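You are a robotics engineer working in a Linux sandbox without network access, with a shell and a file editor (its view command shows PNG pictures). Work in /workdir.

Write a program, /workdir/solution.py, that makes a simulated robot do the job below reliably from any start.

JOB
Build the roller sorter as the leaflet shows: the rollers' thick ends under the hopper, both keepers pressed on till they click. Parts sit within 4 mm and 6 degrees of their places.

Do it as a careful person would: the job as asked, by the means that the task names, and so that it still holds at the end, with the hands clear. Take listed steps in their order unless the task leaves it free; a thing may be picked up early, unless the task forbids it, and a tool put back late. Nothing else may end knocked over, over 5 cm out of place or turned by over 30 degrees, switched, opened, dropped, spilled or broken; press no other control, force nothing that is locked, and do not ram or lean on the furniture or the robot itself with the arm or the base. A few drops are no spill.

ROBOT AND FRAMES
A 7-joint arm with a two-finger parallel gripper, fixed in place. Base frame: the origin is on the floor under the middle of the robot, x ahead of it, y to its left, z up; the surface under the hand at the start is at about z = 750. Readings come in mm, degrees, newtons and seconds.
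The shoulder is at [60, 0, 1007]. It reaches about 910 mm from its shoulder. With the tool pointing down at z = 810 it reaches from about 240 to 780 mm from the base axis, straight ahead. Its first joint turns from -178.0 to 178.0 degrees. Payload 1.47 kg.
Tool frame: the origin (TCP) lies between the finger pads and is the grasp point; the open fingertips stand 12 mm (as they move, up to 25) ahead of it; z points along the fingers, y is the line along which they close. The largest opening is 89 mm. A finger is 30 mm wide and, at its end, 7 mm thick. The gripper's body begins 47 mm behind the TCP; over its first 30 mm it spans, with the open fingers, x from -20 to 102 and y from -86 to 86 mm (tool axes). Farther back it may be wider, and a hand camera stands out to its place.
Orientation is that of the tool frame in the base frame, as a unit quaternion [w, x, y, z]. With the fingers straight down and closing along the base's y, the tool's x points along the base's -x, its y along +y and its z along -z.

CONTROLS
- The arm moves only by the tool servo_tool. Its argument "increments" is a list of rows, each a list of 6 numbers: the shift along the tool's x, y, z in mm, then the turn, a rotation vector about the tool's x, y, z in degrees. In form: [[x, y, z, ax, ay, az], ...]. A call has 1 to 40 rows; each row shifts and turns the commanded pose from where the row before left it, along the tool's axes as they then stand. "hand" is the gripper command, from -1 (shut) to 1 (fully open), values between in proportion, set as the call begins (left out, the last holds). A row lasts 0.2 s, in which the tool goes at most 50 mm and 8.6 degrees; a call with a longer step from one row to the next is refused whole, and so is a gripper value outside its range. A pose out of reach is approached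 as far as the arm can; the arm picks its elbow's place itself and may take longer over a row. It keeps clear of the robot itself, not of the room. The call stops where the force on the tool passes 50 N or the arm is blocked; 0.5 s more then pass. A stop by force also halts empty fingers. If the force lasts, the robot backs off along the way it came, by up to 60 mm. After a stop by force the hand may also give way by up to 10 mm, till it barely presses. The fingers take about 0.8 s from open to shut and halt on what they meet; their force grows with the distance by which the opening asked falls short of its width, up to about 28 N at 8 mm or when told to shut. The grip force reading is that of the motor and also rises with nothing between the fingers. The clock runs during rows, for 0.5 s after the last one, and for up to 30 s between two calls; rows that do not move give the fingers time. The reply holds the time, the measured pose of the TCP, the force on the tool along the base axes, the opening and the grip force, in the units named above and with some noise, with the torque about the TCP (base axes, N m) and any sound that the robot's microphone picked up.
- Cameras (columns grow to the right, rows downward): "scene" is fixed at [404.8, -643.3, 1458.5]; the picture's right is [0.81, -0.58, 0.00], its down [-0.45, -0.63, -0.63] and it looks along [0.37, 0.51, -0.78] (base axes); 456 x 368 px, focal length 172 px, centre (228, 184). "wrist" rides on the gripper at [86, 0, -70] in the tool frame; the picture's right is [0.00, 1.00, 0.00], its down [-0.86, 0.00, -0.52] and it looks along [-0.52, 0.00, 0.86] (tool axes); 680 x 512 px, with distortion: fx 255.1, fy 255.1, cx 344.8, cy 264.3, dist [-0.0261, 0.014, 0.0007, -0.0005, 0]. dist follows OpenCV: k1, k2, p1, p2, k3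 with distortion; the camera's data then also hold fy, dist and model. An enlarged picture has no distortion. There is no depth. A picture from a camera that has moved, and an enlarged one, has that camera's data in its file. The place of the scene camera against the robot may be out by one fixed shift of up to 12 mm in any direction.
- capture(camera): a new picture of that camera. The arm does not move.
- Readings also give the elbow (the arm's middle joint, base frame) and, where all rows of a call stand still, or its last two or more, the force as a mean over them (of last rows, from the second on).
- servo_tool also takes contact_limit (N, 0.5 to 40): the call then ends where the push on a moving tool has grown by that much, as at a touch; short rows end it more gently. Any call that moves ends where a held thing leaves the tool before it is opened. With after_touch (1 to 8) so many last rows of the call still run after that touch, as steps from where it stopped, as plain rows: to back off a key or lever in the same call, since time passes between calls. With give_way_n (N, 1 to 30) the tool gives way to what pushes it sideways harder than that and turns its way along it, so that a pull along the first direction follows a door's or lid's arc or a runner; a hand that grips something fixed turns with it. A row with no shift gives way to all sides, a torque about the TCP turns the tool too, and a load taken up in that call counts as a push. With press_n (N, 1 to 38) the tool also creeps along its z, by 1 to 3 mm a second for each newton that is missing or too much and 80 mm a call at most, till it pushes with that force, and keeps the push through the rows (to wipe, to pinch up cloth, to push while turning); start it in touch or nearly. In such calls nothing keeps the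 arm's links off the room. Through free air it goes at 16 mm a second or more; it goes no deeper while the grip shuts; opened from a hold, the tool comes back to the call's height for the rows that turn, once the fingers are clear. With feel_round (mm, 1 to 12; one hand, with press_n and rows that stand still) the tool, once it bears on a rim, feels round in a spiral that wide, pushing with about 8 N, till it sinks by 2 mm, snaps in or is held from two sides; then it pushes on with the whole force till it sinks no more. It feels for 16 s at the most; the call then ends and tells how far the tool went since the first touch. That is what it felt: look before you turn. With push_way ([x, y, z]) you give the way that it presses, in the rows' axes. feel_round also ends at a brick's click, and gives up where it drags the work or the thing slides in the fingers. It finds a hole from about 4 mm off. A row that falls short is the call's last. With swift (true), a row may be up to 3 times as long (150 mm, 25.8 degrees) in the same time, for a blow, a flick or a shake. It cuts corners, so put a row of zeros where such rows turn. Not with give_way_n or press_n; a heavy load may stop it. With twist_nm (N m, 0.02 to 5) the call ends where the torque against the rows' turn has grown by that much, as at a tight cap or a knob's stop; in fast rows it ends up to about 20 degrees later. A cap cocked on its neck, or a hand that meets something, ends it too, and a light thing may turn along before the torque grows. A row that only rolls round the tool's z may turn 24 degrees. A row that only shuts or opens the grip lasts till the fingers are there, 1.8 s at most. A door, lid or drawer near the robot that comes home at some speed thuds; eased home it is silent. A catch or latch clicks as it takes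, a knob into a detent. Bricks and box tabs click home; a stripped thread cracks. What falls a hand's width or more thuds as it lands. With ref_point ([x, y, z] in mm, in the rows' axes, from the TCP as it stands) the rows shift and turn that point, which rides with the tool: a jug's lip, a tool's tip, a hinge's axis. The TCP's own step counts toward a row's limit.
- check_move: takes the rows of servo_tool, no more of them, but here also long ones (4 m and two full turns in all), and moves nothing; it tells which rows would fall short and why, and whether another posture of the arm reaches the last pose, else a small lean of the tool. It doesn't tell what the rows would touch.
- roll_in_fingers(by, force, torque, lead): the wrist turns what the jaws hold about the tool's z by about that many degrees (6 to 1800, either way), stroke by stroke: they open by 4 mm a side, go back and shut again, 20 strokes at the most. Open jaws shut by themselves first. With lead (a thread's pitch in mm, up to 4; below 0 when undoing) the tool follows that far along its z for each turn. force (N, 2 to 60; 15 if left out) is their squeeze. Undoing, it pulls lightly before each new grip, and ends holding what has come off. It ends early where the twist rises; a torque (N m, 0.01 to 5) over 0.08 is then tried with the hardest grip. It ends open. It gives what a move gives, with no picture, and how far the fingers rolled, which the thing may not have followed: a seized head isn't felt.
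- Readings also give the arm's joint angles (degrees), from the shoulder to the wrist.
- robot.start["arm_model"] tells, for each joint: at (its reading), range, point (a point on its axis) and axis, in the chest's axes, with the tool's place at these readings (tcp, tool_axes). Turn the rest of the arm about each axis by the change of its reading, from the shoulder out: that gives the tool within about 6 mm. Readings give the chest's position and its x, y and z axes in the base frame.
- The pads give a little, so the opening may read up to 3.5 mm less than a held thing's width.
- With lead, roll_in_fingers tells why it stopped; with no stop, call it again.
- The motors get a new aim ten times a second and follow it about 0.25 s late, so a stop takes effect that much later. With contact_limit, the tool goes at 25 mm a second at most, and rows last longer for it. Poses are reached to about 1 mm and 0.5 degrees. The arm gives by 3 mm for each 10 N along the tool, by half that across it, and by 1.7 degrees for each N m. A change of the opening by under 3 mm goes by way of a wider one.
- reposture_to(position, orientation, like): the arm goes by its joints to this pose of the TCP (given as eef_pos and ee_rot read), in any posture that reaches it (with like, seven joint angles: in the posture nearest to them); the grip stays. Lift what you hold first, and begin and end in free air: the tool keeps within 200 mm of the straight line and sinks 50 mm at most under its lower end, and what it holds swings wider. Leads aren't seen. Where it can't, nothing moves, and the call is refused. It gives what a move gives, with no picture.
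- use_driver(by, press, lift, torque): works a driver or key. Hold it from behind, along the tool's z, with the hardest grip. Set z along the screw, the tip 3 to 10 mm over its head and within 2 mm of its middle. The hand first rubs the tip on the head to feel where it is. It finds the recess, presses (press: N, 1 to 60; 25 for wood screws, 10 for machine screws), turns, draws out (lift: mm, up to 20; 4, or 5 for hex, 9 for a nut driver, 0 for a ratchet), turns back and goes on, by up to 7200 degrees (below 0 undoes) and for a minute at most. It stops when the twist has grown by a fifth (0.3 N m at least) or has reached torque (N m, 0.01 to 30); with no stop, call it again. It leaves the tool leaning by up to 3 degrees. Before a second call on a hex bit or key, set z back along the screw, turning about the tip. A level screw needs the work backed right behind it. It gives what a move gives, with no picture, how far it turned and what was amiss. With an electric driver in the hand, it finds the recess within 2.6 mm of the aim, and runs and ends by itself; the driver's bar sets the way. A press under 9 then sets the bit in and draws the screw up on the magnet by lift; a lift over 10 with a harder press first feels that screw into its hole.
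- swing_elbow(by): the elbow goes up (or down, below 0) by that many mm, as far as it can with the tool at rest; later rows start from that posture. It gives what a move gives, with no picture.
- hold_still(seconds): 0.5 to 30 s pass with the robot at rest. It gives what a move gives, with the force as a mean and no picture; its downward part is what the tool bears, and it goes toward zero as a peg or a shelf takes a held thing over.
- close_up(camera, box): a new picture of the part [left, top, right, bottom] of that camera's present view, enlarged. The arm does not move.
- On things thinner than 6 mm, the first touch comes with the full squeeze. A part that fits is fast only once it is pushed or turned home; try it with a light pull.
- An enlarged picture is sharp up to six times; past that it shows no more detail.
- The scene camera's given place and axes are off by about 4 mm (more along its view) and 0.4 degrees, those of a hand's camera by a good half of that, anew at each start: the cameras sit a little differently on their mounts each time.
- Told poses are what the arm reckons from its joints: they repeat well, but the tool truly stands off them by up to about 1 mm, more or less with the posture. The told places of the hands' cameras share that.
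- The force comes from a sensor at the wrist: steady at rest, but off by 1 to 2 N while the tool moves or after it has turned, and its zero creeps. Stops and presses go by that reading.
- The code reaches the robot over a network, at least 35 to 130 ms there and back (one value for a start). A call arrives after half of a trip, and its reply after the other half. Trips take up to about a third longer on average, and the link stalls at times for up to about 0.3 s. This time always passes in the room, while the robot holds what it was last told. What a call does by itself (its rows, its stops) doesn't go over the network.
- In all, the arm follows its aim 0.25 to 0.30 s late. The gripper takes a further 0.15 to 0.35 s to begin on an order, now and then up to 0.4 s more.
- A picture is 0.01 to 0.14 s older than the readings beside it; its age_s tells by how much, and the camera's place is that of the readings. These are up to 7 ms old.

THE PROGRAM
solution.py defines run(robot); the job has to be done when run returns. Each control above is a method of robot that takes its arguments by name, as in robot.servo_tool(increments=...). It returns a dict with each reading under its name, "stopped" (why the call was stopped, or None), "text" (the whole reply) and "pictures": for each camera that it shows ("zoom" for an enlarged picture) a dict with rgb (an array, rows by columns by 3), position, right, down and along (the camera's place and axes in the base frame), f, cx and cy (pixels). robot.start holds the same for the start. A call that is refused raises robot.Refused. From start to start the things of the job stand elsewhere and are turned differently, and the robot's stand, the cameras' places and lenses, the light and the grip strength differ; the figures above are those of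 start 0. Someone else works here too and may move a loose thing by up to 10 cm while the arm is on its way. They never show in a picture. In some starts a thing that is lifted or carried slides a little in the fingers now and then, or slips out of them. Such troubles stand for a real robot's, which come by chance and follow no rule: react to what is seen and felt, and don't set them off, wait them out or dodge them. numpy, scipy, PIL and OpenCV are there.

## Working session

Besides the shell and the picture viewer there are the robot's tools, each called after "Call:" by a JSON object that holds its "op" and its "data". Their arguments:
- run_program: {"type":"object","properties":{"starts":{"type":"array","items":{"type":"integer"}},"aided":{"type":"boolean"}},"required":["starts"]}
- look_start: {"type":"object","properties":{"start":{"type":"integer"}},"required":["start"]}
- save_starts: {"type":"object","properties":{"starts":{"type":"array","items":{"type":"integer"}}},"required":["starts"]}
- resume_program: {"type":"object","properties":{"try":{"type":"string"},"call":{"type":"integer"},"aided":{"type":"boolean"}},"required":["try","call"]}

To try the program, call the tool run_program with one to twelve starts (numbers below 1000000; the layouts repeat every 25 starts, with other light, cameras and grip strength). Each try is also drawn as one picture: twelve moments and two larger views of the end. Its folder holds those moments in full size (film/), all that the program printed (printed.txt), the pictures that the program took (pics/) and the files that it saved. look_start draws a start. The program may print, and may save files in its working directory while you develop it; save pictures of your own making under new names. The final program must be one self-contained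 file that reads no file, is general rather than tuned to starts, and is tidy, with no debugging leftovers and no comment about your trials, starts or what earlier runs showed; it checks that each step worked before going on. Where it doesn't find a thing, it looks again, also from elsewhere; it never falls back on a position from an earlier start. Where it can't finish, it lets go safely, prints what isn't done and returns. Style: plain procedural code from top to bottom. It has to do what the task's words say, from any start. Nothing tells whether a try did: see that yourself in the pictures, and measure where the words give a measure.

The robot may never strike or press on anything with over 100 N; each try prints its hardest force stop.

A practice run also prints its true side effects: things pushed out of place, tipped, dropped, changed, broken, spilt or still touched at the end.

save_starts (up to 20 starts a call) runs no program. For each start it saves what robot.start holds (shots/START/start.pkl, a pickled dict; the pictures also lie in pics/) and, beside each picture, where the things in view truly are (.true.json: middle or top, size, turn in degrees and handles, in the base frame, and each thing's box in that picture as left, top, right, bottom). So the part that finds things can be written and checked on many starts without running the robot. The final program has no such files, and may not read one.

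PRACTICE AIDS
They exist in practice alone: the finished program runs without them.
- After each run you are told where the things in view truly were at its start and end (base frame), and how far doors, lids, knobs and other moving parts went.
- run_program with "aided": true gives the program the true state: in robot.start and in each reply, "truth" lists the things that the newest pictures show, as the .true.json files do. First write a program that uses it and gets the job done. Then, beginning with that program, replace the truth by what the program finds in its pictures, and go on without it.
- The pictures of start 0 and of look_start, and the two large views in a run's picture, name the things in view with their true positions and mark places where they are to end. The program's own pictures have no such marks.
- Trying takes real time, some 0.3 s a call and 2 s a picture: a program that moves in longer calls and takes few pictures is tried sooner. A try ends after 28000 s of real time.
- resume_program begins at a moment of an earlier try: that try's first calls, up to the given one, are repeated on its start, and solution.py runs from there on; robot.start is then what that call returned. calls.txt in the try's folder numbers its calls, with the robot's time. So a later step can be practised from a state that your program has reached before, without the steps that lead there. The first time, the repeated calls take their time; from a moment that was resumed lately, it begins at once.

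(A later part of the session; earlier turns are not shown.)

Call:
{"op": "run_program", "data": {"starts": [13,14,15,16,17,18,19,20,21,22,23,24]}}

```text
start 13: the program ran to its end; ended at 636 s after 377 calls; force stops 0; side effects: none; picture: runs/032_start13/film.png
truly, at the start (base frame, mm): sorter bed middle [462.0, 101.0, 817.0], turned -6.0 degrees; red catch cup middle [451.0, -186.0, 771.0], turned -179.0 degrees; green catch cup middle [569.0, -302.0, 771.0], turned 91.0 degrees; yellow catch cup middle [680.0, -306.0, 771.0], turned 10.0 degrees; end frame middle [657.0, 315.0, 796.0], turned -88.0 degrees; bronze bearing middle [370.0, 566.0, 760.0], turned -177.0 degrees; bronze bearing middle [562.0, 307.0, 760.0], turned 26.0 degrees; end frame middle [599.0, 371.0, 796.0], turned -93.0 degrees; bronze bearing middle [682.0, 375.0, 760.0], turned 106.0 degrees; bronze bearing middle [432.0, 504.0, 760.0], turned -107.0 degrees; stepped roller middle [686.0, -78.0, 773.0], turned 89.0 degrees; stepped roller middle [685.0, -140.0, 773.0], turned 89.0 degrees; blue hopper middle [684.0, 488.0, 772.0], turned 65.0 degrees; orange keeper middle [791.0, 273.0, 756.0], turned 170.0 degrees; orange keeper middle [760.0, 160.0, 756.0], turned 56.0 degrees
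truly, at the end (base frame, mm): sorter bed middle [462.0, 101.0, 817.0], turned -6.0 degrees; red catch cup middle [400.0, 108.0, 779.0], turned 174.0 degrees; green catch cup middle [462.0, 100.0, 779.0], turned 174.0 degrees; yellow catch cup middle [524.0, 95.0, 779.0], turned -6.0 degrees; end frame middle [573.0, 90.0, 805.0], turned -6.0 degrees; bronze bearing middle [572.0, 69.0, 830.0], turned -6.0 degrees; end frame middle [351.0, 113.0, 804.0], turned -6.0 degrees; bronze bearing middle [575.0, 110.0, 830.0], turned 174.0 degrees; stepped roller middle [458.0, 122.0, 833.0], turned 84.0 degrees; stepped roller middle [453.0, 81.0, 833.0], turned 84.0 degrees; blue hopper middle [396.0, 128.0, 875.0], turned -6.0 degrees; orange keeper middle [573.0, 90.0, 846.0], turned -5.0 degrees; orange keeper middle [351.0, 113.0, 846.0], turned -6.0 degrees; roller rest middle [692.0, -109.0, 763.0], turned -1.0 degrees
truly, parts that move: second cardboard box left flap turns from -90 (shut) to 60 (open) degrees: 7 at the start, 7 to 7 on the way, 7 at the end
The sorter is built.

start 14: the program ran to its end; ended at 754 s after 418 calls; force stops 0; side effects: none; picture: runs/032_start14/film.png
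truly, at the start (base frame, mm): sorter bed middle [432.0, 23.0, 817.0], turned 49.0 degrees; red catch cup middle [560.0, -503.0, 771.0], turned 177.0 degrees; green catch cup middle [493.0, -405.0, 771.0], turned 18.0 degrees; yellow catch cup middle [663.0, -444.0, 771.0], turned 22.0 degrees; end frame middle [478.0, 217.0, 796.0], turned -101.0 degrees; bronze bearing middle [776.0, 435.0, 760.0], turned -171.0 degrees; bronze bearing middle [391.0, 273.0, 760.0], turned -76.0 degrees; end frame middle [563.0, 303.0, 796.0], turned -123.0 degrees; bronze bearing middle [581.0, 223.0, 760.0], turned -24.0 degrees; bronze bearing middle [660.0, 352.0, 760.0], turned 143.0 degrees; stepped roller middle [520.0, -193.0, 773.0], turned 89.0 degrees; stepped roller middle [519.0, -255.0, 773.0], turned 89.0 degrees; blue hopper middle [675.0, 187.0, 772.0], turned -116.0 degrees; orange keeper middle [678.0, -45.0, 756.0], turned 77.0 degrees; orange keeper middle [421.0, 460.0, 756.0], turned -144.0 degrees; roller rest middle [526.0, -224.0, 763.0], turned -1.0 degrees
truly, at the end (base frame, mm): sorter bed middle [432.0, 23.0, 817.0], turned 49.0 degrees; red catch cup middle [390.0, -24.0, 779.0], turned -131.0 degrees; green catch cup middle [432.0, 23.0, 779.0], turned 49.0 degrees; yellow catch cup middle [472.0, 72.0, 779.0], turned -131.0 degrees; end frame middle [359.0, -62.0, 804.0], turned -130.0 degrees; bronze bearing middle [520.0, 96.0, 830.0], turned -131.0 degrees; end frame middle [504.0, 109.0, 805.0], turned -131.0 degrees; bronze bearing middle [374.0, -75.0, 830.0], turned -130.0 degrees; bronze bearing middle [489.0, 122.0, 830.0], turned 49.0 degrees; stepped roller middle [412.0, 33.0, 833.0], turned 140.0 degrees; stepped roller middle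 [443.0, 6.0, 833.0], turned 140.0 degrees; blue hopper middle [372.0, -15.0, 875.0], turned 49.0 degrees; orange keeper middle [359.0, -62.0, 846.0], turned 50.0 degrees; orange keeper middle [504.0, 109.0, 846.0], turned -131.0 degrees; roller rest middle [526.0, -224.0, 763.0], turned -1.0 degrees
truly, parts that move: second cardboard box left flap turns from -90 (shut) to 60 (open) degrees: 7 at the start, 7 to 7 on the way, 7 at the end
The sorter is built.

start 15: the program ran to its end; ended at 687 s after 394 calls; force stops 0; side effects: none; picture: runs/032_start15/film.png
truly, at the start (base frame, mm): sorter bed middle [591.0, 87.0, 817.0], turned -98.0 degrees; red catch cup middle [704.0, -312.0, 771.0], turned -123.0 degrees; green catch cup middle [360.0, -63.0, 771.0], turned 103.0 degrees; yellow catch cup middle [505.0, -308.0, 771.0], turned 98.0 degrees; end frame middle [530.0, 295.0, 796.0], turned -102.0 degrees; bronze bearing middle [338.0, 387.0, 760.0], turned 50.0 degrees; bronze bearing middle [729.0, 231.0, 760.0], turned -16.0 degrees; end frame middle [483.0, 417.0, 796.0], turned -96.0 degrees; bronze bearing middle [422.0, 237.0, 760.0], turned -96.0 degrees; bronze bearing middle [628.0, 318.0, 760.0], turned -43.0 degrees; stepped roller middle [609.0, -149.0, 773.0], turned 95.0 degrees; stepped roller middle [614.0, -211.0, 773.0], turned 95.0 degrees; blue hopper middle [699.0, 424.0, 772.0], turned 41.0 degrees; orange keeper middle [754.0, 143.0, 756.0], turned -88.0 degrees; orange keeper middle [432.0, 67.0, 756.0], turned -20.0 degrees; roller rest middle [618.0, -179.0, 763.0], turned 5.0 degrees
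truly, at the end (base frame, mm): sorter bed middle [591.0, 87.0, 817.0], turned -98.0 degrees; red catch cup middle [600.0, 150.0, 779.0], turned 82.0 degrees; green catch cup middle [592.0, 87.0, 779.0], turned -98.0 degrees; yellow catch cup middle [583.0, 24.0, 779.0], turned -98.0 degrees; end frame middle [606.0, 197.0, 804.0], turned -98.0 degrees; bronze bearing middle [556.0, -22.0, 830.0], turned -98.0 degrees; bronze bearing middle [626.0, 195.0, 830.0], turned -98.0 degrees; end frame middle [576.0, -24.0, 805.0], turned -98.0 degrees; bronze bearing middle [597.0, -27.0, 830.0], turned -98.0 degrees; bronze bearing middle [586.0, 200.0, 830.0], turned -98.0 degrees; stepped roller middle [612.0, 91.0, 833.0], turned -8.0 degrees; stepped roller middle [572.0, 97.0, 833.0], turned -8.0 degrees; blue hopper middle [621.0, 151.0, 875.0], turned -98.0 degrees; orange keeper middle [606.0, 197.0, 846.0], turned -98.0 degrees; orange keeper middle [576.0, -24.0, 846.0], turned 82.0 degrees; leaflet middle [934.0, 120.0, 883.0], turned -90.0 degrees
truly, parts that move: second cardboard box left flap turns from -90 (shut) to 60 (open) degrees: 7 at the start, 7 to 7 on the way, 7 at the end
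The sorter is built.

start 16: the program ran to its end; ended at 839 s after 481 calls; force stops 0; side effects: none; picture: runs/032_start16/film.png
truly, at the start (base frame, mm): sorter bed middle [491.0, 66.0, 817.0], turned 19.0 degrees; red catch cup middle [489.0, -449.0, 771.0], turned -36.0 degrees; green catch cup middle [311.0, -277.0, 771.0], turned -137.0 degrees; yellow catch cup middle [471.0, -276.0, 771.0], turned 111.0 degrees; end frame middle [546.0, 228.0, 796.0], turned -98.0 degrees; bronze bearing middle [432.0, 352.0, 760.0], turned -173.0 degrees; bronze bearing middle [782.0, 238.0, 760.0], turned 82.0 degrees; end frame middle [563.0, 308.0, 796.0], turned -95.0 degrees; bronze bearing middle [494.0, 410.0, 760.0], turned 56.0 degrees; bronze bearing middle [435.0, 289.0, 760.0], turned -103.0 degrees; stepped roller middle [616.0, -118.0, 773.0], turned 100.0 degrees; stepped roller middle [626.0, -179.0, 773.0], turned 100.0 degrees; blue hopper middle [633.0, 402.0, 772.0], turned 130.0 degrees; orange keeper middle [737.0, 65.0, 756.0], turned 154.0 degrees; orange keeper middle [695.0, 233.0, 756.0], turned 7.0 degrees; roller rest middle [627.0, -147.0, 763.0], turned 10.0 degrees
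truly, at the end (base frame, mm): sorter bed middle [491.0, 66.0, 817.0], turned 19.0 degrees; red catch cup middle [431.0, 46.0, 779.0], turned 19.0 degrees; green catch cup middle [492.0, 66.0, 779.0], turned 19.0 degrees; yellow catch cup middle [551.0, 86.0, 779.0], turned -161.0 degrees; end frame middle [385.0, 30.0, 804.0], turned -161.0 degrees; bronze bearing middle [591.0, 122.0, 830.0], turned -161.0 degrees; end frame middle [597.0, 103.0, 805.0], turned -161.0 degrees; bronze bearing middle [604.0, 83.0, 830.0], turned 19.0 degrees; stepped roller middle [478.0, 84.0, 833.0], turned 109.0 degrees; stepped roller middle [492.0, 45.0, 833.0], turned 109.0 degrees; blue hopper middle [421.0, 64.0, 875.0], turned 19.0 degrees; orange keeper middle [385.0, 30.0, 846.0], turned 19.0 degrees; orange keeper middle [597.0, 103.0, 846.0], turned 18.0 degrees; roller rest middle [627.0, -148.0, 763.0], turned 10.0 degrees; leaflet middle [920.0, 57.0, 883.0], turned -90.0 degrees
truly, parts that move: second cardboard box left flap turns from -90 (shut) to 60 (open) degrees: 7 at the start, 7 to 7 on the way, 7 at the end
The sorter is built.

start 17: the program ran to its end; ended at 698 s after 392 calls; force stops 0; side effects: none; picture: runs/032_start17/film.png
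truly, at the start (base frame, mm): sorter bed middle [653.0, -46.0, 817.0], turned 116.0 degrees; red catch cup middle [755.0, -430.0, 771.0], turned -161.0 degrees; green catch cup middle [536.0, -452.0, 771.0], turned 79.0 degrees; yellow catch cup middle [413.0, -273.0, 771.0], turned -39.0 degrees; end frame middle [410.0, 42.0, 796.0], turned -106.0 degrees; bronze bearing middle [682.0, 198.0, 760.0], turned -8.0 degrees; bronze bearing middle [721.0, 405.0, 760.0], turned 139.0 degrees; end frame middle [551.0, 195.0, 796.0], turned -110.0 degrees; bronze bearing middle [437.0, 103.0, 760.0], turned -63.0 degrees; bronze bearing middle [561.0, 341.0, 760.0], turned -9.0 degrees; stepped roller middle [656.0, -250.0, 773.0], turned 88.0 degrees; stepped roller middle [653.0, -312.0, 773.0], turned 88.0 degrees; blue hopper middle [458.0, 348.0, 772.0], turned 150.0 degrees; orange keeper middle [349.0, 148.0, 756.0], turned 159.0 degrees; orange keeper middle [821.0, 308.0, 756.0], turned -133.0 degrees; roller rest middle [661.0, -280.0, 763.0], turned -2.0 degrees
truly, at the end (base frame, mm): sorter bed middle [654.0, -46.0, 817.0], turned 116.0 degrees; red catch cup middle [681.0, -102.0, 779.0], turned 116.0 degrees; green catch cup middle [653.0, -46.0, 779.0], turned 116.0 degrees; yellow catch cup middle [626.0, 10.0, 779.0], turned -64.0 degrees; end frame middle [704.0, -147.0, 804.0], turned -64.0 degrees; bronze bearing middle [686.0, -156.0, 830.0], turned -64.0 degrees; bronze bearing middle [622.0, 63.0, 830.0], turned 116.0 degrees; end frame middle [604.0, 54.0, 805.0], turned -64.0 degrees; bronze bearing middle [722.0, -138.0, 830.0], turned -64.0 degrees; bronze bearing middle [586.0, 44.0, 830.0], turned -64.0 degrees; stepped roller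 middle [639.0, -62.0, 833.0], turned -154.0 degrees; stepped roller middle [675.0, -44.0, 833.0], turned -153.0 degrees; blue hopper middle [665.0, -117.0, 875.0], turned 116.0 degrees; orange keeper middle [704.0, -147.0, 846.0], turned 117.0 degrees; orange keeper middle [604.0, 54.0, 846.0], turned -63.0 degrees; leaflet middle [907.0, -5.0, 883.0], turned -89.0 degrees
truly, parts that move: second cardboard box left flap turns from -90 (shut) to 60 (open) degrees: 7 at the start, 7 to 7 on the way, 7 at the end
The sorter is built.

start 18: the program ran to its end; ended at 696 s after 403 calls; force stops 0; side effects: none; picture: runs/032_start18/film.png
truly, at the start (base frame, mm): sorter bed middle [551.0, -46.0, 817.0], turned -17.0 degrees; red catch cup middle [736.0, -515.0, 771.0], turned 97.0 degrees; green catch cup middle [378.0, -226.0, 771.0], turned 160.0 degrees; yellow catch cup middle [510.0, -523.0, 771.0], turned -123.0 degrees; end frame middle [536.0, 113.0, 796.0], turned -103.0 degrees; bronze bearing middle [764.0, 196.0, 760.0], turned 100.0 degrees; bronze bearing middle [662.0, 156.0, 760.0], turned -15.0 degrees; end frame middle [527.0, 187.0, 796.0], turned -89.0 degrees; bronze bearing middle [749.0, 136.0, 760.0], turned 17.0 degrees; bronze bearing middle [295.0, 68.0, 760.0], turned -58.0 degrees; stepped roller middle [660.0, -288.0, 773.0], turned 60.0 degrees; stepped roller middle [629.0, -342.0, 773.0], turned 60.0 degrees; blue hopper middle [789.0, 288.0, 772.0], turned 87.0 degrees; orange keeper middle [522.0, 305.0, 756.0], turned -121.0 degrees; orange keeper middle [743.0, 27.0, 756.0], turned -171.0 degrees
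truly, at the end (base frame, mm): sorter bed middle [551.0, -46.0, 817.0], turned -17.0 degrees; red catch cup middle [490.0, -28.0, 779.0], turned 163.0 degrees; green catch cup middle [551.0, -47.0, 779.0], turned 163.0 degrees; yellow catch cup middle [611.0, -65.0, 779.0], turned -17.0 degrees; end frame middle [444.0, -14.0, 804.0], turned -17.0 degrees; bronze bearing middle [653.0, -99.0, 830.0], turned 163.0 degrees; end frame middle [658.0, -79.0, 805.0], turned -17.0 degrees; bronze bearing middle [665.0, -60.0, 830.0], turned 163.0 degrees; stepped roller middle [552.0, -25.0, 833.0], turned 73.0 degrees; stepped roller middle [540.0, -65.0, 833.0], turned 73.0 degrees; blue hopper middle [492.0, -6.0, 875.0], turned -17.0 degrees; orange keeper middle [658.0, -79.0, 846.0], turned 163.0 degrees; orange keeper middle [444.0, -14.0, 846.0], turned 163.0 degrees; leaflet middle [931.0, -13.0, 883.0], turned -90.0 degrees; roller rest middle [650.0, -318.0, 763.0], turned -30.0 degrees
truly, parts that move: second cardboard box left flap turns from -90 (shut) to 60 (open) degrees: 7 at the start, 7 to 7 on the way, 7 at the end
The sorter is built.

start 19: the program ran to its end; ended at 668 s after 407 calls; force stops 0; side effects: none; picture: runs/032_start19/film.png
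truly, at the start (base frame, mm): sorter bed middle [434.0, -76.0, 817.0], turned -46.0 degrees; red catch cup middle [779.0, -462.0, 771.0], turned -138.0 degrees; green catch cup middle [396.0, -414.0, 771.0], turned -30.0 degrees; yellow catch cup middle [599.0, -450.0, 771.0], turned -59.0 degrees; end frame middle [500.0, 122.0, 796.0], turned -100.0 degrees; bronze bearing middle [539.0, 266.0, 760.0], turned 83.0 degrees; bronze bearing middle [669.0, 227.0, 760.0], turned -7.0 degrees; end frame middle [532.0, 216.0, 796.0], turned -81.0 degrees; bronze bearing middle [375.0, 111.0, 760.0], turned -171.0 degrees; bronze bearing middle [753.0, 120.0, 760.0], turned -122.0 degrees; stepped roller middle [663.0, -286.0, 773.0], turned 90.0 degrees; stepped roller middle [663.0, -348.0, 773.0], turned 90.0 degrees; blue hopper middle [804.0, 324.0, 772.0], turned 148.0 degrees; orange keeper middle [687.0, -146.0, 756.0], turned 15.0 degrees; orange keeper middle [702.0, 18.0, 756.0], turned 99.0 degrees
truly, at the end (base frame, mm): sorter bed middle [434.0, -76.0, 817.0], turned -46.0 degrees; red catch cup middle [390.0, -30.0, 779.0], turned -47.0 degrees; green catch cup middle [434.0, -75.0, 779.0], turned -47.0 degrees; yellow catch cup middle [476.0, -122.0, 779.0], turned -47.0 degrees; end frame middle [357.0, 5.0, 804.0], turned -46.0 degrees; bronze bearing middle [497.0, -171.0, 830.0], turned -46.0 degrees; end frame middle [511.0, -157.0, 805.0], turned -46.0 degrees; bronze bearing middle [526.0, -143.0, 830.0], turned 134.0 degrees; stepped roller middle [444.0, -56.0, 833.0], turned 44.0 degrees; stepped roller middle [416.0, -85.0, 833.0], turned 44.0 degrees; blue hopper middle [402.0, -12.0, 875.0], turned -47.0 degrees; orange keeper middle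 [511.0, -157.0, 846.0], turned -46.0 degrees; orange keeper middle [357.0, 5.0, 846.0], turned 133.0 degrees; roller rest middle [669.0, -317.0, 763.0], turned 0.0 degrees
truly, parts that move: second cardboard box left flap turns from -90 (shut) to 60 (open) degrees: 7 at the start, 7 to 7 on the way, 7 at the end
The sorter is built.

start 20: the program ran to its end; ended at 693 s after 415 calls; force stops 0; side effects: none; picture: runs/032_start20/film.png
truly, at the start (base frame, mm): sorter bed middle [655.0, -22.0, 817.0], turned -20.0 degrees; red catch cup middle [521.0, -438.0, 771.0], turned 117.0 degrees; green catch cup middle [368.0, -360.0, 771.0], turned -103.0 degrees; yellow catch cup middle [422.0, -152.0, 771.0], turned -75.0 degrees; end frame middle [620.0, 129.0, 796.0], turned -89.0 degrees; bronze bearing middle [445.0, 105.0, 760.0], turned 114.0 degrees; bronze bearing middle [362.0, -17.0, 760.0], turned -95.0 degrees; end frame middle [585.0, 258.0, 796.0], turned -80.0 degrees; bronze bearing middle [597.0, 403.0, 760.0], turned 162.0 degrees; bronze bearing middle [620.0, 336.0, 760.0], turned 123.0 degrees; stepped roller middle [679.0, -184.0, 773.0], turned 93.0 degrees; stepped roller middle [682.0, -246.0, 773.0], turned 93.0 degrees; blue hopper middle [777.0, 227.0, 772.0], turned -5.0 degrees; orange keeper middle [675.0, 248.0, 756.0], turned 164.0 degrees; orange keeper middle [481.0, 279.0, 756.0], turned 147.0 degrees
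truly, at the end (base frame, mm): sorter bed middle [655.0, -22.0, 817.0], turned -20.0 degrees; red catch cup middle [596.0, 0.0, 779.0], turned -21.0 degrees; green catch cup middle [655.0, -22.0, 779.0], turned -21.0 degrees; yellow catch cup middle [713.0, -44.0, 779.0], turned -21.0 degrees; end frame middle [550.0, 18.0, 804.0], turned -20.0 degrees; end frame middle [760.0, -61.0, 805.0], turned 160.0 degrees; bronze bearing middle [753.0, -80.0, 830.0], turned 160.0 degrees; bronze bearing middle [767.0, -41.0, 830.0], turned 160.0 degrees; stepped roller middle [655.0, 1.0, 833.0], turned 70.0 degrees; stepped roller middle [641.0, -38.0, 833.0], turned 70.0 degrees; blue hopper middle [598.0, 22.0, 875.0], turned -20.0 degrees; orange keeper middle [550.0, 18.0, 846.0], turned 160.0 degrees; orange keeper middle [760.0, -61.0, 846.0], turned 160.0 degrees; leaflet middle [934.0, -30.0, 883.0], turned -90.0 degrees; roller rest middle [687.0, -214.0, 763.0], turned 3.0 degrees
truly, parts that move: second cardboard box left flap turns from -90 (shut) to 60 (open) degrees: 7 at the start, 7 to 7 on the way, 7 at the end
The sorter is built.

start 21: the program ran to its end; ended at 1049 s after 518 calls; force stops 0; side effects: none; picture: runs/032_start21/film.png
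truly, at the start (base frame, mm): sorter bed middle [654.0, 54.0, 817.0], turned -168.0 degrees; red catch cup middle [830.0, -262.0, 771.0], turned 48.0 degrees; green catch cup middle [523.0, -301.0, 771.0], turned -114.0 degrees; yellow catch cup middle [380.0, -226.0, 771.0], turned -1.0 degrees; end frame middle [556.0, 294.0, 796.0], turned -79.0 degrees; bronze bearing middle [374.0, 226.0, 760.0], turned 81.0 degrees; bronze bearing middle [653.0, 203.0, 760.0], turned -124.0 degrees; end frame middle [601.0, 427.0, 796.0], turned -97.0 degrees; bronze bearing middle [724.0, 478.0, 760.0], turned -101.0 degrees; bronze bearing middle [622.0, 501.0, 760.0], turned -39.0 degrees; stepped roller middle [636.0, -104.0, 773.0], turned 92.0 degrees; stepped roller middle [638.0, -166.0, 773.0], turned 92.0 degrees; blue hopper middle [691.0, 327.0, 772.0], turned -9.0 degrees; orange keeper middle [727.0, 220.0, 756.0], turned -135.0 degrees; orange keeper middle [512.0, 223.0, 756.0], turned 85.0 degrees
truly, at the end (base frame, mm): sorter bed middle [654.0, 54.0, 817.0], turned -168.0 degrees; red catch cup middle [716.0, 68.0, 779.0], turned 12.0 degrees; green catch cup middle [655.0, 54.0, 779.0], turned 12.0 degrees; yellow catch cup middle [592.0, 41.0, 779.0], turned 12.0 degrees; end frame middle [764.0, 78.0, 805.0], turned -168.0 degrees; bronze bearing middle [380.0, 250.0, 760.0], turned 44.0 degrees; bronze bearing middle [520.0, 330.0, 760.0], turned -150.0 degrees; end frame middle [544.0, 31.0, 805.0], turned -168.0 degrees; bronze bearing middle [454.0, 458.0, 760.0], turned -135.0 degrees; bronze bearing middle [410.0, 380.0, 760.0], turned -134.0 degrees; stepped roller middle [636.0, -104.0, 773.0], turned 92.0 degrees; stepped roller middle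 [638.0, -166.0, 773.0], turned 92.0 degrees; blue hopper middle [691.0, 327.0, 772.0], turned -9.0 degrees; orange keeper middle [727.0, 220.0, 756.0], turned -135.0 degrees; orange keeper middle [512.0, 223.0, 756.0], turned 85.0 degrees; leaflet middle [934.0, 120.0, 883.0], turned -90.0 degrees
truly, parts that move: second cardboard box left flap turns from -90 (shut) to 60 (open) degrees: 7 at the start, 7 to 7 on the way, 7 at the end
Not done: bearing, bearing, bearing, bearing, roller, roller, keeper, keeper, hopper

start 22: the program ran to its end; ended at 686 s after 412 calls; force stops 0; side effects: none; picture: runs/032_start22/film.png
truly, at the start (base frame, mm): sorter bed middle [499.0, -5.0, 817.0], turned -165.0 degrees; red catch cup middle [384.0, -321.0, 771.0], turned -130.0 degrees; green catch cup middle [745.0, -157.0, 771.0], turned 138.0 degrees; yellow catch cup middle [553.0, -426.0, 771.0], turned 37.0 degrees; end frame middle [656.0, 251.0, 796.0], turned -122.0 degrees; bronze bearing middle [522.0, 420.0, 760.0], turned -90.0 degrees; bronze bearing middle [323.0, 241.0, 760.0], turned -172.0 degrees; end frame middle [507.0, 218.0, 796.0], turned -99.0 degrees; bronze bearing middle [491.0, 301.0, 760.0], turned -5.0 degrees; bronze bearing middle [672.0, 335.0, 760.0], turned -172.0 degrees; stepped roller middle [618.0, -243.0, 773.0], turned 92.0 degrees; stepped roller middle [620.0, -305.0, 773.0], turned 92.0 degrees; blue hopper middle [780.0, 399.0, 772.0], turned 46.0 degrees; orange keeper middle [638.0, 149.0, 756.0], turned 107.0 degrees; orange keeper middle [424.0, 151.0, 756.0], turned -96.0 degrees
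truly, at the end (base frame, mm): sorter bed middle [499.0, -5.0, 817.0], turned -165.0 degrees; red catch cup middle [561.0, 11.0, 779.0], turned 15.0 degrees; green catch cup middle [499.0, -5.0, 779.0], turned -165.0 degrees; yellow catch cup middle [438.0, -21.0, 779.0], turned 15.0 degrees; end frame middle [391.0, -34.0, 805.0], turned -165.0 degrees; bronze bearing middle [386.0, -14.0, 830.0], turned -165.0 degrees; bronze bearing middle [397.0, -54.0, 830.0], turned 15.0 degrees; end frame middle [607.0, 24.0, 804.0], turned -165.0 degrees; bronze bearing middle [613.0, 5.0, 830.0], turned -165.0 degrees; bronze bearing middle [602.0, 44.0, 830.0], turned 15.0 degrees; stepped roller middle [512.0, -23.0, 833.0], turned -75.0 degrees; stepped roller middle [501.0, 17.0, 833.0], turned -75.0 degrees; blue hopper middle [570.0, -8.0, 875.0], turned -165.0 degrees; orange keeper middle [607.0, 24.0, 846.0], turned -165.0 degrees; orange keeper middle [391.0, -34.0, 846.0], turned -165.0 degrees; roller rest middle [626.0, -273.0, 763.0], turned 2.0 degrees
truly, parts that move: second cardboard box left flap turns from -90 (shut) to 60 (open) degrees: 7 at the start, 7 to 7 on the way, 7 at the end
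The sorter is built.

start 23: the program ran to its end; ended at 812 s after 430 calls; force stops 0; side effects: none; picture: runs/032_start23/film.png
truly, at the start (base frame, mm): sorter bed middle [619.0, 49.0, 817.0], turned -90.0 degrees; red catch cup middle [426.0, -341.0, 771.0], turned 104.0 degrees; green catch cup middle [454.0, -24.0, 771.0], turned 15.0 degrees; yellow catch cup middle [496.0, -458.0, 771.0], turned -36.0 degrees; end frame middle [481.0, 153.0, 796.0], turned -76.0 degrees; bronze bearing middle [755.0, 85.0, 760.0], turned -138.0 degrees; bronze bearing middle [749.0, 380.0, 760.0], turned -166.0 degrees; end frame middle [427.0, 262.0, 796.0], turned -92.0 degrees; bronze bearing middle [566.0, 416.0, 760.0], turned 146.0 degrees; bronze bearing middle [435.0, 392.0, 760.0], turned -81.0 degrees; stepped roller middle [679.0, -193.0, 773.0], turned 96.0 degrees; stepped roller middle [685.0, -254.0, 773.0], turned 96.0 degrees; blue hopper middle [630.0, 272.0, 772.0], turned 158.0 degrees; orange keeper middle [712.0, 457.0, 756.0], turned 99.0 degrees; orange keeper middle [782.0, 247.0, 756.0], turned -24.0 degrees
truly, at the end (base frame, mm): sorter bed middle [619.0, 49.0, 817.0], turned -90.0 degrees; red catch cup middle [620.0, 111.0, 779.0], turned -90.0 degrees; green catch cup middle [619.0, 48.0, 779.0], turned 89.0 degrees; yellow catch cup middle [619.0, -14.0, 779.0], turned -90.0 degrees; end frame middle [620.0, 161.0, 804.0], turned -90.0 degrees; bronze bearing middle [640.0, 161.0, 830.0], turned -90.0 degrees; bronze bearing middle [599.0, 161.0, 830.0], turned 90.0 degrees; end frame middle [619.0, -63.0, 805.0], turned -90.0 degrees; bronze bearing middle [599.0, -63.0, 830.0], turned 90.0 degrees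; bronze bearing middle [640.0, -63.0, 830.0], turned -90.0 degrees; stepped roller middle [640.0, 56.0, 833.0], turned 0.0 degrees; stepped roller middle [599.0, 55.0, 833.0], turned 0.0 degrees; blue hopper middle [640.0, 117.0, 875.0], turned -90.0 degrees; orange keeper middle [619.0, -63.0, 846.0], turned -90.0 degrees; orange keeper middle [620.0, 161.0, 846.0], turned -90.0 degrees; leaflet middle [934.0, 20.0, 883.0], turned -90.0 degrees
truly, parts that move: second cardboard box left flap turns from -90 (shut) to 60 (open) degrees: 7 at the start, 7 to 7 on the way, 7 at the end; second cardboard box back flap turns from -90 (shut) to 60 (open) degrees: 4.2 at the start, 4.2 to 4.2 on the way, 4.2 at the end; second cardboard box front flap turns from -90 (shut) to 60 (open) degrees: 6 at the start, 6 to 6 on the way, 6 at the end
The sorter is built.

start 24: the program ran to its end; ended at 873 s after 479 calls; force stops 0; side effects: none; picture: runs/032_start24/film.png
truly, at the start (base frame, mm): sorter bed middle [583.0, 25.0, 817.0], turned 170.0 degrees; red catch cup middle [703.0, -451.0, 771.0], turned -173.0 degrees; green catch cup middle [418.0, -328.0, 771.0], turned 6.0 degrees; yellow catch cup middle [356.0, -50.0, 771.0], turned -154.0 degrees; end frame middle [577.0, 176.0, 796.0], turned -100.0 degrees; bronze bearing middle [568.0, 438.0, 760.0], turned 118.0 degrees; bronze bearing middle [359.0, 346.0, 760.0], turned 80.0 degrees; end frame middle [550.0, 274.0, 796.0], turned -108.0 degrees; bronze bearing middle [582.0, 370.0, 760.0], turned -24.0 degrees; bronze bearing middle [476.0, 381.0, 760.0], turned 70.0 degrees; stepped roller middle [647.0, -168.0, 773.0], turned 109.0 degrees; stepped roller middle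 [667.0, -227.0, 773.0], turned 109.0 degrees; blue hopper middle [728.0, 205.0, 772.0], turned 123.0 degrees; orange keeper middle [419.0, 176.0, 756.0], turned -39.0 degrees; orange keeper middle [785.0, 39.0, 756.0], turned 160.0 degrees
truly, at the end (base frame, mm): sorter bed middle [583.0, 25.0, 817.0], turned 170.0 degrees; red catch cup middle [645.0, 13.0, 779.0], turned 170.0 degrees; green catch cup middle [583.0, 26.0, 779.0], turned -10.0 degrees; yellow catch cup middle [520.0, 37.0, 779.0], turned 170.0 degrees; end frame middle [693.0, 5.0, 804.0], turned -10.0 degrees; bronze bearing middle [476.0, 64.0, 830.0], turned 170.0 degrees; bronze bearing middle [469.0, 24.0, 830.0], turned 170.0 degrees; end frame middle [473.0, 44.0, 805.0], turned -10.0 degrees; bronze bearing middle [689.0, -15.0, 830.0], turned 170.0 degrees; bronze bearing middle [697.0, 24.0, 830.0], turned 170.0 degrees; stepped roller middle [586.0, 3.0, 833.0], turned -100.0 degrees; stepped roller middle [593.0, 42.0, 833.0], turned -100.0 degrees; blue hopper middle [647.0, -8.0, 875.0], turned 170.0 degrees; orange keeper middle [473.0, 44.0, 846.0], turned -10.0 degrees; orange keeper middle [693.0, 5.0, 846.0], turned 169.0 degrees; leaflet middle [923.0, 40.0, 883.0], turned -90.0 degrees
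truly, parts that move: second cardboard box left flap turns from -90 (shut) to 60 (open) degrees: 7 at the start, 7 to 7 on the way, 7 at the end
The sorter is built.
```

```bash
cd /workdir; cp solution.py /tmp/solution_032.py; ls runs/032_start21; cat runs/032_start21/printed.txt; awk '{printf "%s:%s:%s ", $1,int($2),substr($4,1,4)}' runs/032_start21/calls.txt | fold -w 4000 | head -c 5200; echo; ls runs/032_start21/pics | wc -l; ls runs/032_start21/pics | head -5; cat dev/p2_arm.py
```

```text
calls.txt
film
film.png
pics
printed.txt
solution.py
Not done: bearing, bearing, bearing, bearing, roller, roller, keeper, keeper, hopper
1:3:repo 2:3:capt 3:4:clos 4:6:clos 5:9:clos 6:11:clos 7:12:clos 8:13:clos 9:14:clos 10:16:clos 11:17:clos 12:18:clos 13:20:clos 14:21:clos 15:23:clos 16:25:clos 17:28:repo 18:28:capt 19:29:clos 20:31:clos 21:33:clos 22:35:clos 23:38:repo 24:38:capt 25:38:clos 26:40:clos 27:41:clos 28:43:repo 29:45:serv 30:45:capt 31:46:clos 32:47:clos 33:49:repo 34:50:serv 35:50:capt 36:52:repo 37:52:capt 38:56:repo 39:56:clos 40:61:repo 41:61:clos 42:64:repo 43:64:clos 44:68:repo 45:68:clos 46:80:repo 47:84:serv 48:84:clos 49:85:serv 50:86:serv 51:90:serv 52:92:serv 53:93:serv 54:95:serv 55:97:repo 56:100:repo 57:100:capt 58:106:serv 59:106:capt 60:106:clos 61:108:serv 62:108:clos 63:109:serv 64:114:serv 65:114:clos 66:116:serv 67:118:serv 68:118:clos 69:119:serv 70:121:repo 71:125:serv 72:125:clos 73:127:serv 74:128:serv 75:132:serv 76:133:serv 77:135:serv 78:137:serv 79:139:repo 80:139:capt 81:145:serv 82:145:capt 83:145:clos 84:147:serv 85:147:clos 86:148:serv 87:153:serv 88:153:clos 89:155:serv 90:156:serv 91:156:clos 92:158:serv 93:160:repo 94:164:serv 95:164:clos 96:166:serv 97:167:serv 98:171:serv 99:172:serv 100:173:serv 101:175:serv 102:177:repo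 103:177:capt 104:182:serv 105:182:capt 106:183:clos 107:184:serv 108:184:clos 109:186:serv 110:190:serv 111:190:clos 112:192:serv 113:194:serv 114:194:clos 115:196:serv 116:198:repo 117:201:serv 118:201:clos 119:203:serv 120:204:serv 121:208:serv 122:210:serv 123:211:serv 124:213:serv 125:215:repo 126:215:capt 127:221:serv 128:221:capt 129:221:clos 130:223:serv 131:223:clos 132:224:serv 133:229:serv 134:229:clos 135:232:serv 136:234:serv 137:234:clos 138:236:serv 139:238:repo 140:240:serv 141:240:clos 142:243:serv 143:243:serv 144:247:serv 145:249:serv 146:250:serv 147:252:serv 148:254:repo 149:254:capt 150:260:serv 151:260:capt 152:260:clos 153:262:serv 154:262:clos 155:263:serv 156:268:serv 157:268:clos 158:269:serv 159:272:serv 160:272:clos 161:277:serv 162:279:repo 163:283:serv 164:284:clos 165:286:serv 166:290:serv 167:292:serv 168:295:serv 169:297:serv 170:298:serv 171:300:serv 172:302:repo 173:302:capt 174:303:repo 175:303:capt 176:305:clos 177:312:repo 178:316:serv 179:316:clos 180:318:serv 181:322:serv 182:324:serv 183:326:serv 184:328:serv 185:330:serv 186:331:serv 187:334:repo 188:335:capt 189:337:repo 190:337:capt 191:339:clos 192:346:repo 193:346:clos 194:348:serv 195:352:serv 196:354:serv 197:357:serv 198:359:serv 199:360:serv 200:361:serv 201:363:repo 202:363:capt 203:367:repo 204:367:capt 205:368:clos 206:375:repo 207:375:clos 208:376:serv 209:380:serv 210:383:serv 211:386:serv 212:388:serv 213:389:serv 214:392:repo 215:392:capt 216:393:repo 217:393:capt 218:395:clos 219:400:repo 220:406:serv 221:406:clos 222:407:serv 223:411:serv 224:413:serv 225:416:serv 226:418:serv 227:420:serv 228:421:serv 229:423:repo 230:423:capt 231:426:repo 232:426:capt 233:428:clos 234:435:repo 235:440:serv 236:440:clos 237:442:serv 238:446:serv 239:448:serv 240:449:serv 241:451:serv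 242:452:serv 243:453:serv 244:456:repo 245:456:capt 246:459:repo 247:459:capt 248:460:clos 249:467:repo 250:467:clos 251:468:serv 252:472:serv 253:474:serv 254:477:serv 255:479:serv 256:480:serv 257:482:serv 258:483:repo 259:484:serv 260:484:capt 261:486:repo 262:486:capt 263:488:clos 264:515:repo 265:515:clos 266:537:serv 267:541:serv 268:543:serv 269:546:serv 270:548:serv 271:549:serv 272:553:repo 273:553:capt 274:555:repo 275:555:capt 276:556:clos 277:561:clos 278:566:repo 279:571:serv 280:571:clos 281:573:serv 282:577:serv 283:579:serv 284:582:serv 285:584:serv 286:585:serv 287:587:serv 288:589:repo 289:589:capt 290:592:repo 291:592:capt 292:593:clos 293:599:repo 294:603:serv 295:603:clos 296:605:serv 297:609:serv 298:610:serv 299:611:serv 300:613:serv 301:614:serv 302:616:serv 303:618:repo 304:618:capt 305:621:repo 306:621:capt 307:623:clos 308:630:repo 309:630:clos 310:631:serv 311:635:serv 312:638:serv 313:641:serv 314:643:serv 315:644:serv 316:645:repo 317:646:serv 318:646:capt 319:648:repo 320:648:capt 321:650:
clos 322:655:repo 323:655:clos 324:659:repo 325:659:capt 326:661:repo 327:661:capt 328:664:clos 329:668:repo 330:671:serv 331:671:clos 332:673:serv 333:677:serv 334:679:serv 335:682:serv 336:684:serv 337:685:serv 338:686:serv 339:688:repo 340:688:capt 341:690:repo 342:690:capt 343:692:clos 344:697:repo 345:702:serv 346:702:clos 347:704:serv 348:708:serv 349:710:serv 350:711:serv 351:713:serv 352:714:serv 353:715:serv 354:718:repo 355:718:capt 356:720:repo 357:720:capt 358:722:clos 359:728:repo 360:728:clos 361:730:serv 362:734:serv 363:736:serv 364:739:serv 365:741:serv 366:742:serv 367:745:repo 368:746:serv 369:746:capt 370:748:repo 371:748:capt 372:750:clos 373:756:repo 374:756:clos 375:757:serv 376:761:serv 377:763:serv 378:766:serv 379:768:serv 380:769:serv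 381:771:repo 382:772:serv 383:772:capt 384:774:repo 385:774:capt 386:778:clos 387:785:repo 388:785:clos 389:788:serv 390:792:serv 391:794:serv 392:795:serv 393:796:serv 394:798:serv 395:799:serv 396:801:repo 397:801:capt 398:803:repo 399:803:capt 400:805:clos 401:812:repo 402:817:serv 403:817:clos 404:819:serv 405:823:serv 406:824:serv 407:825:serv 408:827:serv 409:828:serv 410:830:serv 411:833:repo 412:833:capt 413:835:rep
350
000_scene.json
000_scene.png
000_wrist.json
000_wrist.png
002_wrist.json


# ---------------------------------------------------------------- the arm

def read(reply):
    """Takes in a reply's readings, and counts the catches that were heard to take and not to let go again."""
    w, x, y, z = reply["ee_rot"]
    tool = pose_from_axes(reply["eef_pos"], Rotation.from_quat([x, y, z, w]).as_matrix().T)
    STATE.update(tool=tool, gap=reply["grip_width"], joints=np.array(reply["joint angles"], float))
    STATE["force"] = np.array(reply["contact_force"], float)  # dev
    heard = str(reply.get("heard"))
    STATE["catches"] += heard.count("snap") + heard.count("click") - heard.count("pop")
    if reply.get("heard"): note("HEARD", heard)  # dev
    return reply


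def learn_arm(start):
    """Keeps the arm's model in the base frame, with each joint's motion as a twist matrix."""
    model, chest = start["arm_model"], pose_from_axes(start["chest position"], start["chest axes"])
    points, axes = carry(chest, model["point"]), np.array(model["axis"]) @ chest[:3, :3].T
    axes /= np.linalg.norm(axes, axis=1)[:, None]
    twists = np.zeros((7, 4, 4))
    twists[:, :3, :3], twists[:, :3, 3] = np.cross(np.eye(3), axes[:, None]), np.cross(points, axes)
    STATE["arm"] = {"at": np.array(model["at"]), "range": np.array(model["range"]), "points": points, "axes": axes,
                    "twists": twists, "tool": chest @ pose_from_axes(model["tcp"], model["tool_axes"])}


def arm_at(joints):
    """The tool's pose at these joint angles, and a point and the direction of each joint's axis."""
    arm = STATE["arm"]
    change, twists = np.radians(joints - arm["at"])[:, None, None], arm["twists"]
    steps = np.eye(4) + np.sin(change) * twists + (1 - np.cos(change)) * twists @ twists
    frames = np.array(list(itertools.accumulate(steps, np.matmul)))
    points, axes = (np.einsum("nij,nj->ni", frames[:, :3, :3], arm[name]) for name in ("points", "axes"))
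    return frames[-1] @ arm["tool"], points + frames[:, :3, 3], axes


def bearing_of(point):
    """The direction in which the point lies from the shoulder."""
    x, y, _ = point - STATE["arm"]["points"][0]
    return np.degrees(np.arctan2(y, x))


def side_of(tool):
    """The level direction across the plane in which the arm reaches for this pose."""
    x, y, _ = carry(tool, [0, 0, -WRIST_BACK]) - STATE["arm"]["points"][0]
    return np.array([-y, x, 0]) / np.hypot(x, y)


def solve_arm(tool, joints, elbow_out):
    """Joint angles near the given ones for this pose, with the elbow so far out to the side; or None."""
    side, errors = side_of(tool), [np.inf] * 3
    while len(errors) < 25:
        now, points, axes = arm_at(joints)
        error = np.concatenate([tool[:3, 3] - now[:3, 3], 300 * np.radians(turn_between(now, tool)),
                                [0.2 * (elbow_out - side @ (points[3] - points[0]))]])
        if norm(error[:6]) < 0.2 and abs(error[6]) < 2:
            return joints
        errors.append(norm(error))
        if errors[-1] > 0.9 * errors[-4]:
            break
        tool_shift, elbow_shift = np.cross(axes, np.array([now[:3, 3], points[3]])[:, None] - points)
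        slope = np.vstack([tool_shift.T, 300 * axes.T, 0.2 * elbow_shift @ side * (np.arange(7) < 3)])
        step = np.degrees(np.linalg.solve(slope.T @ slope + 40 * np.eye(7), slope.T @ error))
        joints = joints + step * min(1.0, 30 / np.abs(step).max())
    return None


def in_reach(tool):
    """Whether the wrist is neither too far from the shoulder nor too near it."""
    to_wrist = carry(tool, [0, 0, -WRIST_BACK]) - STATE["arm"]["points"][0]
    along = to_wrist @ tool[:3, 2]
    across = np.sqrt(max(to_wrist @ to_wrist - along ** 2, 0.0))
    return 170 < np.hypot(along, across - WRIST_ASIDE) < ARM_LENGTH


def postures(tools):
    """One elbow-up posture for each of these nearby poses, all on one branch and clear of the joints' ends."""
    if not all(in_reach(tool) for tool in tools):
        return None
    low, high = STATE["arm"]["range"].T
    bearing = bearing_of(tools[0][:3, 3])
    roll = bearing - np.degrees(np.arctan2(-tools[0][0, 1], tools[0][1, 1])) - 180
    for elbow_out in (0, 45, -45, 90, -90, 140, -140):
        joints, found = np.array([bearing, 20, 0, 90, 0, 70, (roll + 180) % 360 - 180]), []
        for tool in tools:
            joints = solve_arm(tool, joints, elbow_out)
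            if joints is None:
                return None
            if not found:
                joints[6] = (joints[6] + 180) % 360 - 180
            if np.any(joints < low + 8) or np.any(joints > high - 8) or not 12 < joints[5] < 135:
                break
            found.append(joints)
        if len(found) == len(tools):
            return found
    return None


def line_to(start, end, step):
    """Poses along the straight way from start (left out) to end."""
    count = int(np.ceil(max(1, norm(end[:3, 3] - start[:3, 3]) / step, norm(turn_between(start, end)) / 8)))
    return [between(start, end, k / count) for k in range(1, count + 1)]


def follow(path, **options):
    """Servos through the poses. Gives the last reply; STATE["aim"] keeps the commanded pose."""
    for first in range(0, len(path), 40):
        rows, before = [], STATE["aim"]
        for tool in path[first:first + 40]:
            step = inverse(before) @ tool
            rows.append(np.r_[step[:3, 3], turn_between(np.eye(4), step)].round(3).tolist())
            before = tool
        reply = read(STATE["robot"].servo_tool(increments=rows, **options))
        if reply["stopped"] or not is_at(before, 4.0):
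            STATE["aim"] = STATE["tool"]
            break
        STATE["aim"] = before if options else between(before, STATE["tool"], 0.4)
    return reply


def move(tool, step=30.0, **options):
    return follow(line_to(STATE["aim"], tool, step), **options)


def touch(tool, limit, step=1.2):
    """Goes slowly toward the pose till something pushes back with this force. Tells whether something did."""
    start = STATE["aim"]
    way = tool[:3, 3] - start[:3, 3]
    touched = bool(move(tool, step, contact_limit=limit)["stopped"])
    if touched:
        STATE["aim"] = between(start, tool, np.clip((STATE["tool"] - start)[:3, 3] @ way / (way @ way + 1e-6), 0, 1))
    return touched


def is_at(tool, tolerance=3.0):
    return norm(tool[:3, 3] - STATE["tool"][:3, 3]) < tolerance and norm(turn_between(tool, STATE["tool"])) < 2


def set_gap(gap):
    """Opens the fingers to this gap, or shuts them with the full squeeze at 0."""
    follow([STATE["aim"]] * 2, hand=float(np.clip(2 * gap / FULL_GAP - 1, -1, 1)))


def reposture(tool, joints, halvings=2):
    """Goes to the pose by the joints; where the robot finds no way there, in two halves."""
    x, y, z, w = Rotation.from_matrix(tool[:3, :3]).as_quat()
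    try:
        read(STATE["robot"].reposture_to(position=tool[:3, 3].tolist(), orientation=[w, x, y, z],
                                         like=joints.tolist()))
        STATE["aim"] = tool if is_at(tool, 4.0) else STATE["tool"]
    except STATE["robot"].Refused:
        halfway = (STATE["joints"] + joints) / 2
        for leg in [(arm_at(halfway)[0], halfway), (tool, joints)] if halvings else []:
            reposture(*leg, halvings - 1)


FULL_GAP = 88.8
WRIST_BACK, WRIST_ASIDE, ARM_LENGTH = 247.0, 76.0, 640.0
```

View /workdir/runs/032_start21/film.png

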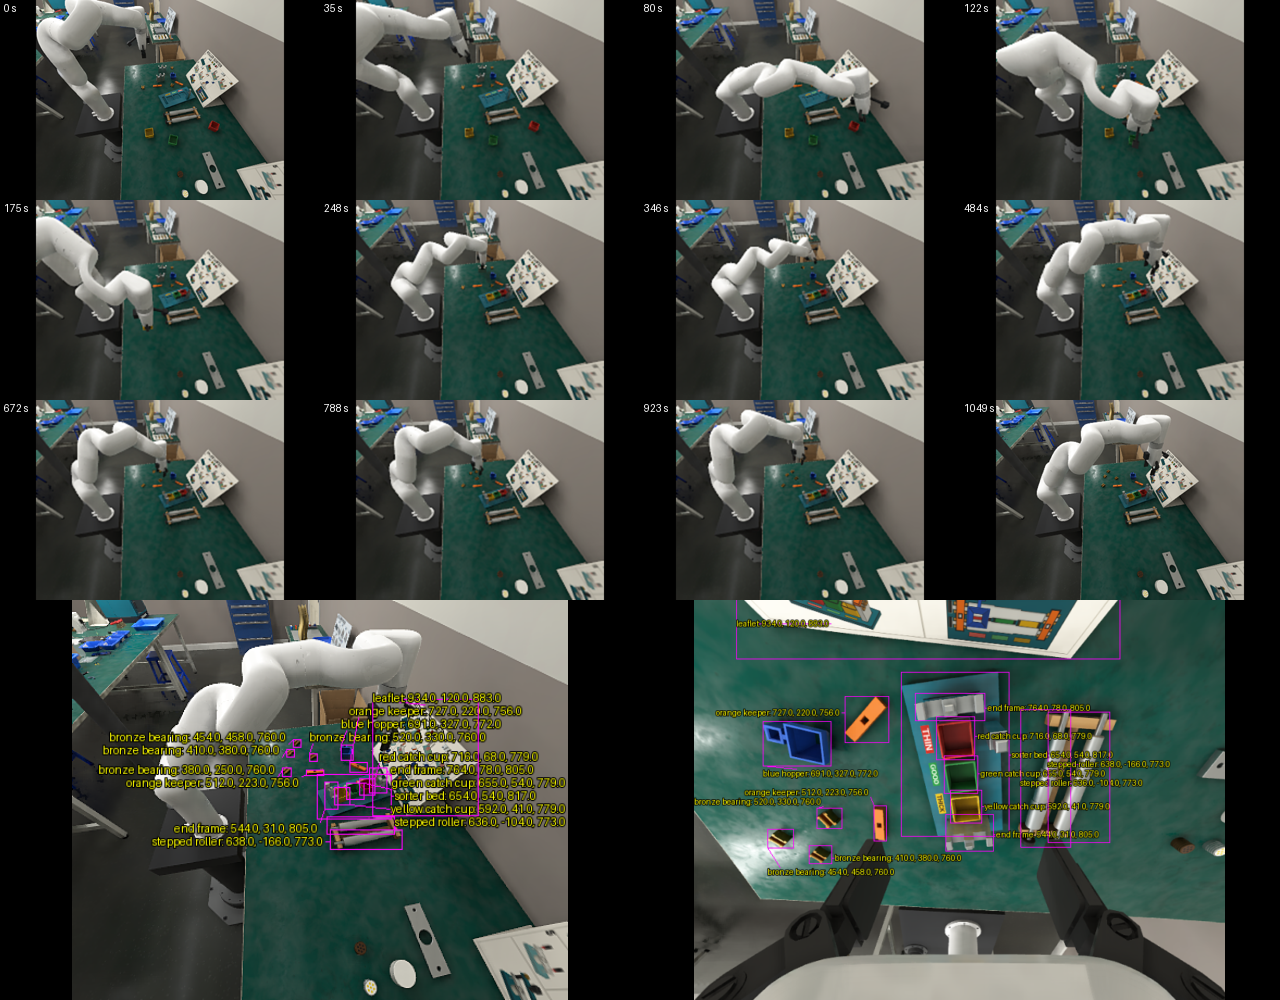

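Call:
{"op": "save_starts", "data": {"starts": [21,20,17]}}

```text
shots/21: start.pkl, pics/000_scene.true.json, pics/000_wrist.true.json
shots/20: start.pkl, pics/000_scene.true.json, pics/000_wrist.true.json
shots/17: start.pkl, pics/000_scene.true.json, pics/000_wrist.true.json
```

```bash
cd /workdir; cat /tmp/plans.py; ls shots | tr '\n' ' '; ls runs/032_start21/pics | grep wrist.png | head -12; cat runs/032_start21/pics/002_wrist.json; cat dev/p1_shapes.py | sed -n '/^def hand_body/,$p'
```

```text
import sys,pickle,time,glob,importlib
sys.path.insert(0,'/workdir'); sys.path.insert(0,'/tmp'); import numpy as np
S=importlib.import_module(sys.argv[1])
for d in sorted(glob.glob('/workdir/runs/01[46]_*')+glob.glob('/workdir/runs/020_*')):
  C=pickle.load(open(d+'/log.pkl','rb'))['checkpoints']
  for k,v in C.items():
    c=pickle.loads(v)
    S.THINGS[:]=[dict(t,shape=S.SHAPES[t['kind']]) for t in c['things']]; S.STATE.update(c['state'])
    kind,place=S.STEPS[c['step']]; seats=[S.pose(place,t*S.Z) for t in ((0,) if kind in('roller','hopper') else (0,180))]
    loose=sorted([t for t in S.of_kind(kind) if 'seat' not in t],key=lambda t:S.norm(S.middle_of(t)-(S.bed_pose()@seats[0])[:3,3]))
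    if not loose: continue
    th=loose[0]; out=[]
    for i in range(5):
        p=S.plan(th,seats,set())
        if p is None: out.append('NONE'); break
        g,goal,fin=p
        out.append(f"w{g['width']} {S.lean_of(th['pose']@g['tool']):.0f}>{S.lean_of(goal@g['tool']):.0f}")
        th['pose']=goal
        if fin: break
    print(d[-12:],c['step'],kind,out,flush=True)
0 1 10 11 12 17 2 20 21 3 4 5 6 7 8 9 000_wrist.png
002_wrist.png
023_wrist.png
030_wrist.png
037_wrist.png
043_wrist.png
046_wrist.png
072_wrist.png
075_wrist.png
100_wrist.png
102_wrist.png
127_wrist.png
{"position": [532.6, -1.1, 1144.6], "right": [-0.0006, -1.0, -0.0029], "down": [-0.9326, -0.0004, 0.3609], "along": [-0.3609, 0.0029, -0.9326], "f": 255.1, "cx": 344.8, "cy": 264.3, "fy": 255.1, "dist": [-0.0261, 0.014, 0.0007, -0.0005, 0], "model": "radial", "age_s": 0.123}def hand_body(gap, with_camera=True):
    """The gripper with its wrist in the tool frame, at this opening."""
    key = (round(float(gap)), with_camera)
    if key not in HANDS:
        tip, pad = fingertip(key[0]), key[0] / 2
        solids = [block([(-47, 26, 50), (-100, 38, 60), (-150, 40, 50)], 6), block([(-150, 48, 48), (-300, 55, 55)])]
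        for s in (1, -1):
            solids.append(block([(tip, 15, 3.5), (tip - 17, 15, 3.5)], 0, s * (pad + 3.5)))
            solids.append(block([(tip - 17, 15, 6), (tip - 36, 15, 6)], 0, s * (pad + 6)))
            solids.append(bar([(s * pad, tip - 36), (s * (pad + 16), tip - 36), (s * (pad + 42), tip - 66),
                               (s * 55, -100), (s * min(pad, 14), -60)], -19, 19))
        if with_camera:
            solids += [block([(-52, 19, 20), (-100, 19, 20)], 85),
                       bar([(-9, -72), (9, -72), (9, -130), (-9, -130)], 20, 80)]
        HANDS[key] = make_body(solids, 6.0)
    return HANDS[key]


HANDS = {}
CUP = cup_shape()
SHAPES = {"bed": bed_shape(), "red cup": CUP, "green cup": CUP, "yellow cup": CUP, "frame": frame_shape(),
          "bearing": bearing_shape(), "roller": roller_shape(), "keeper": keeper_shape(),
          "hopper": hopper_shape(), "rest": rest_shape()}
```

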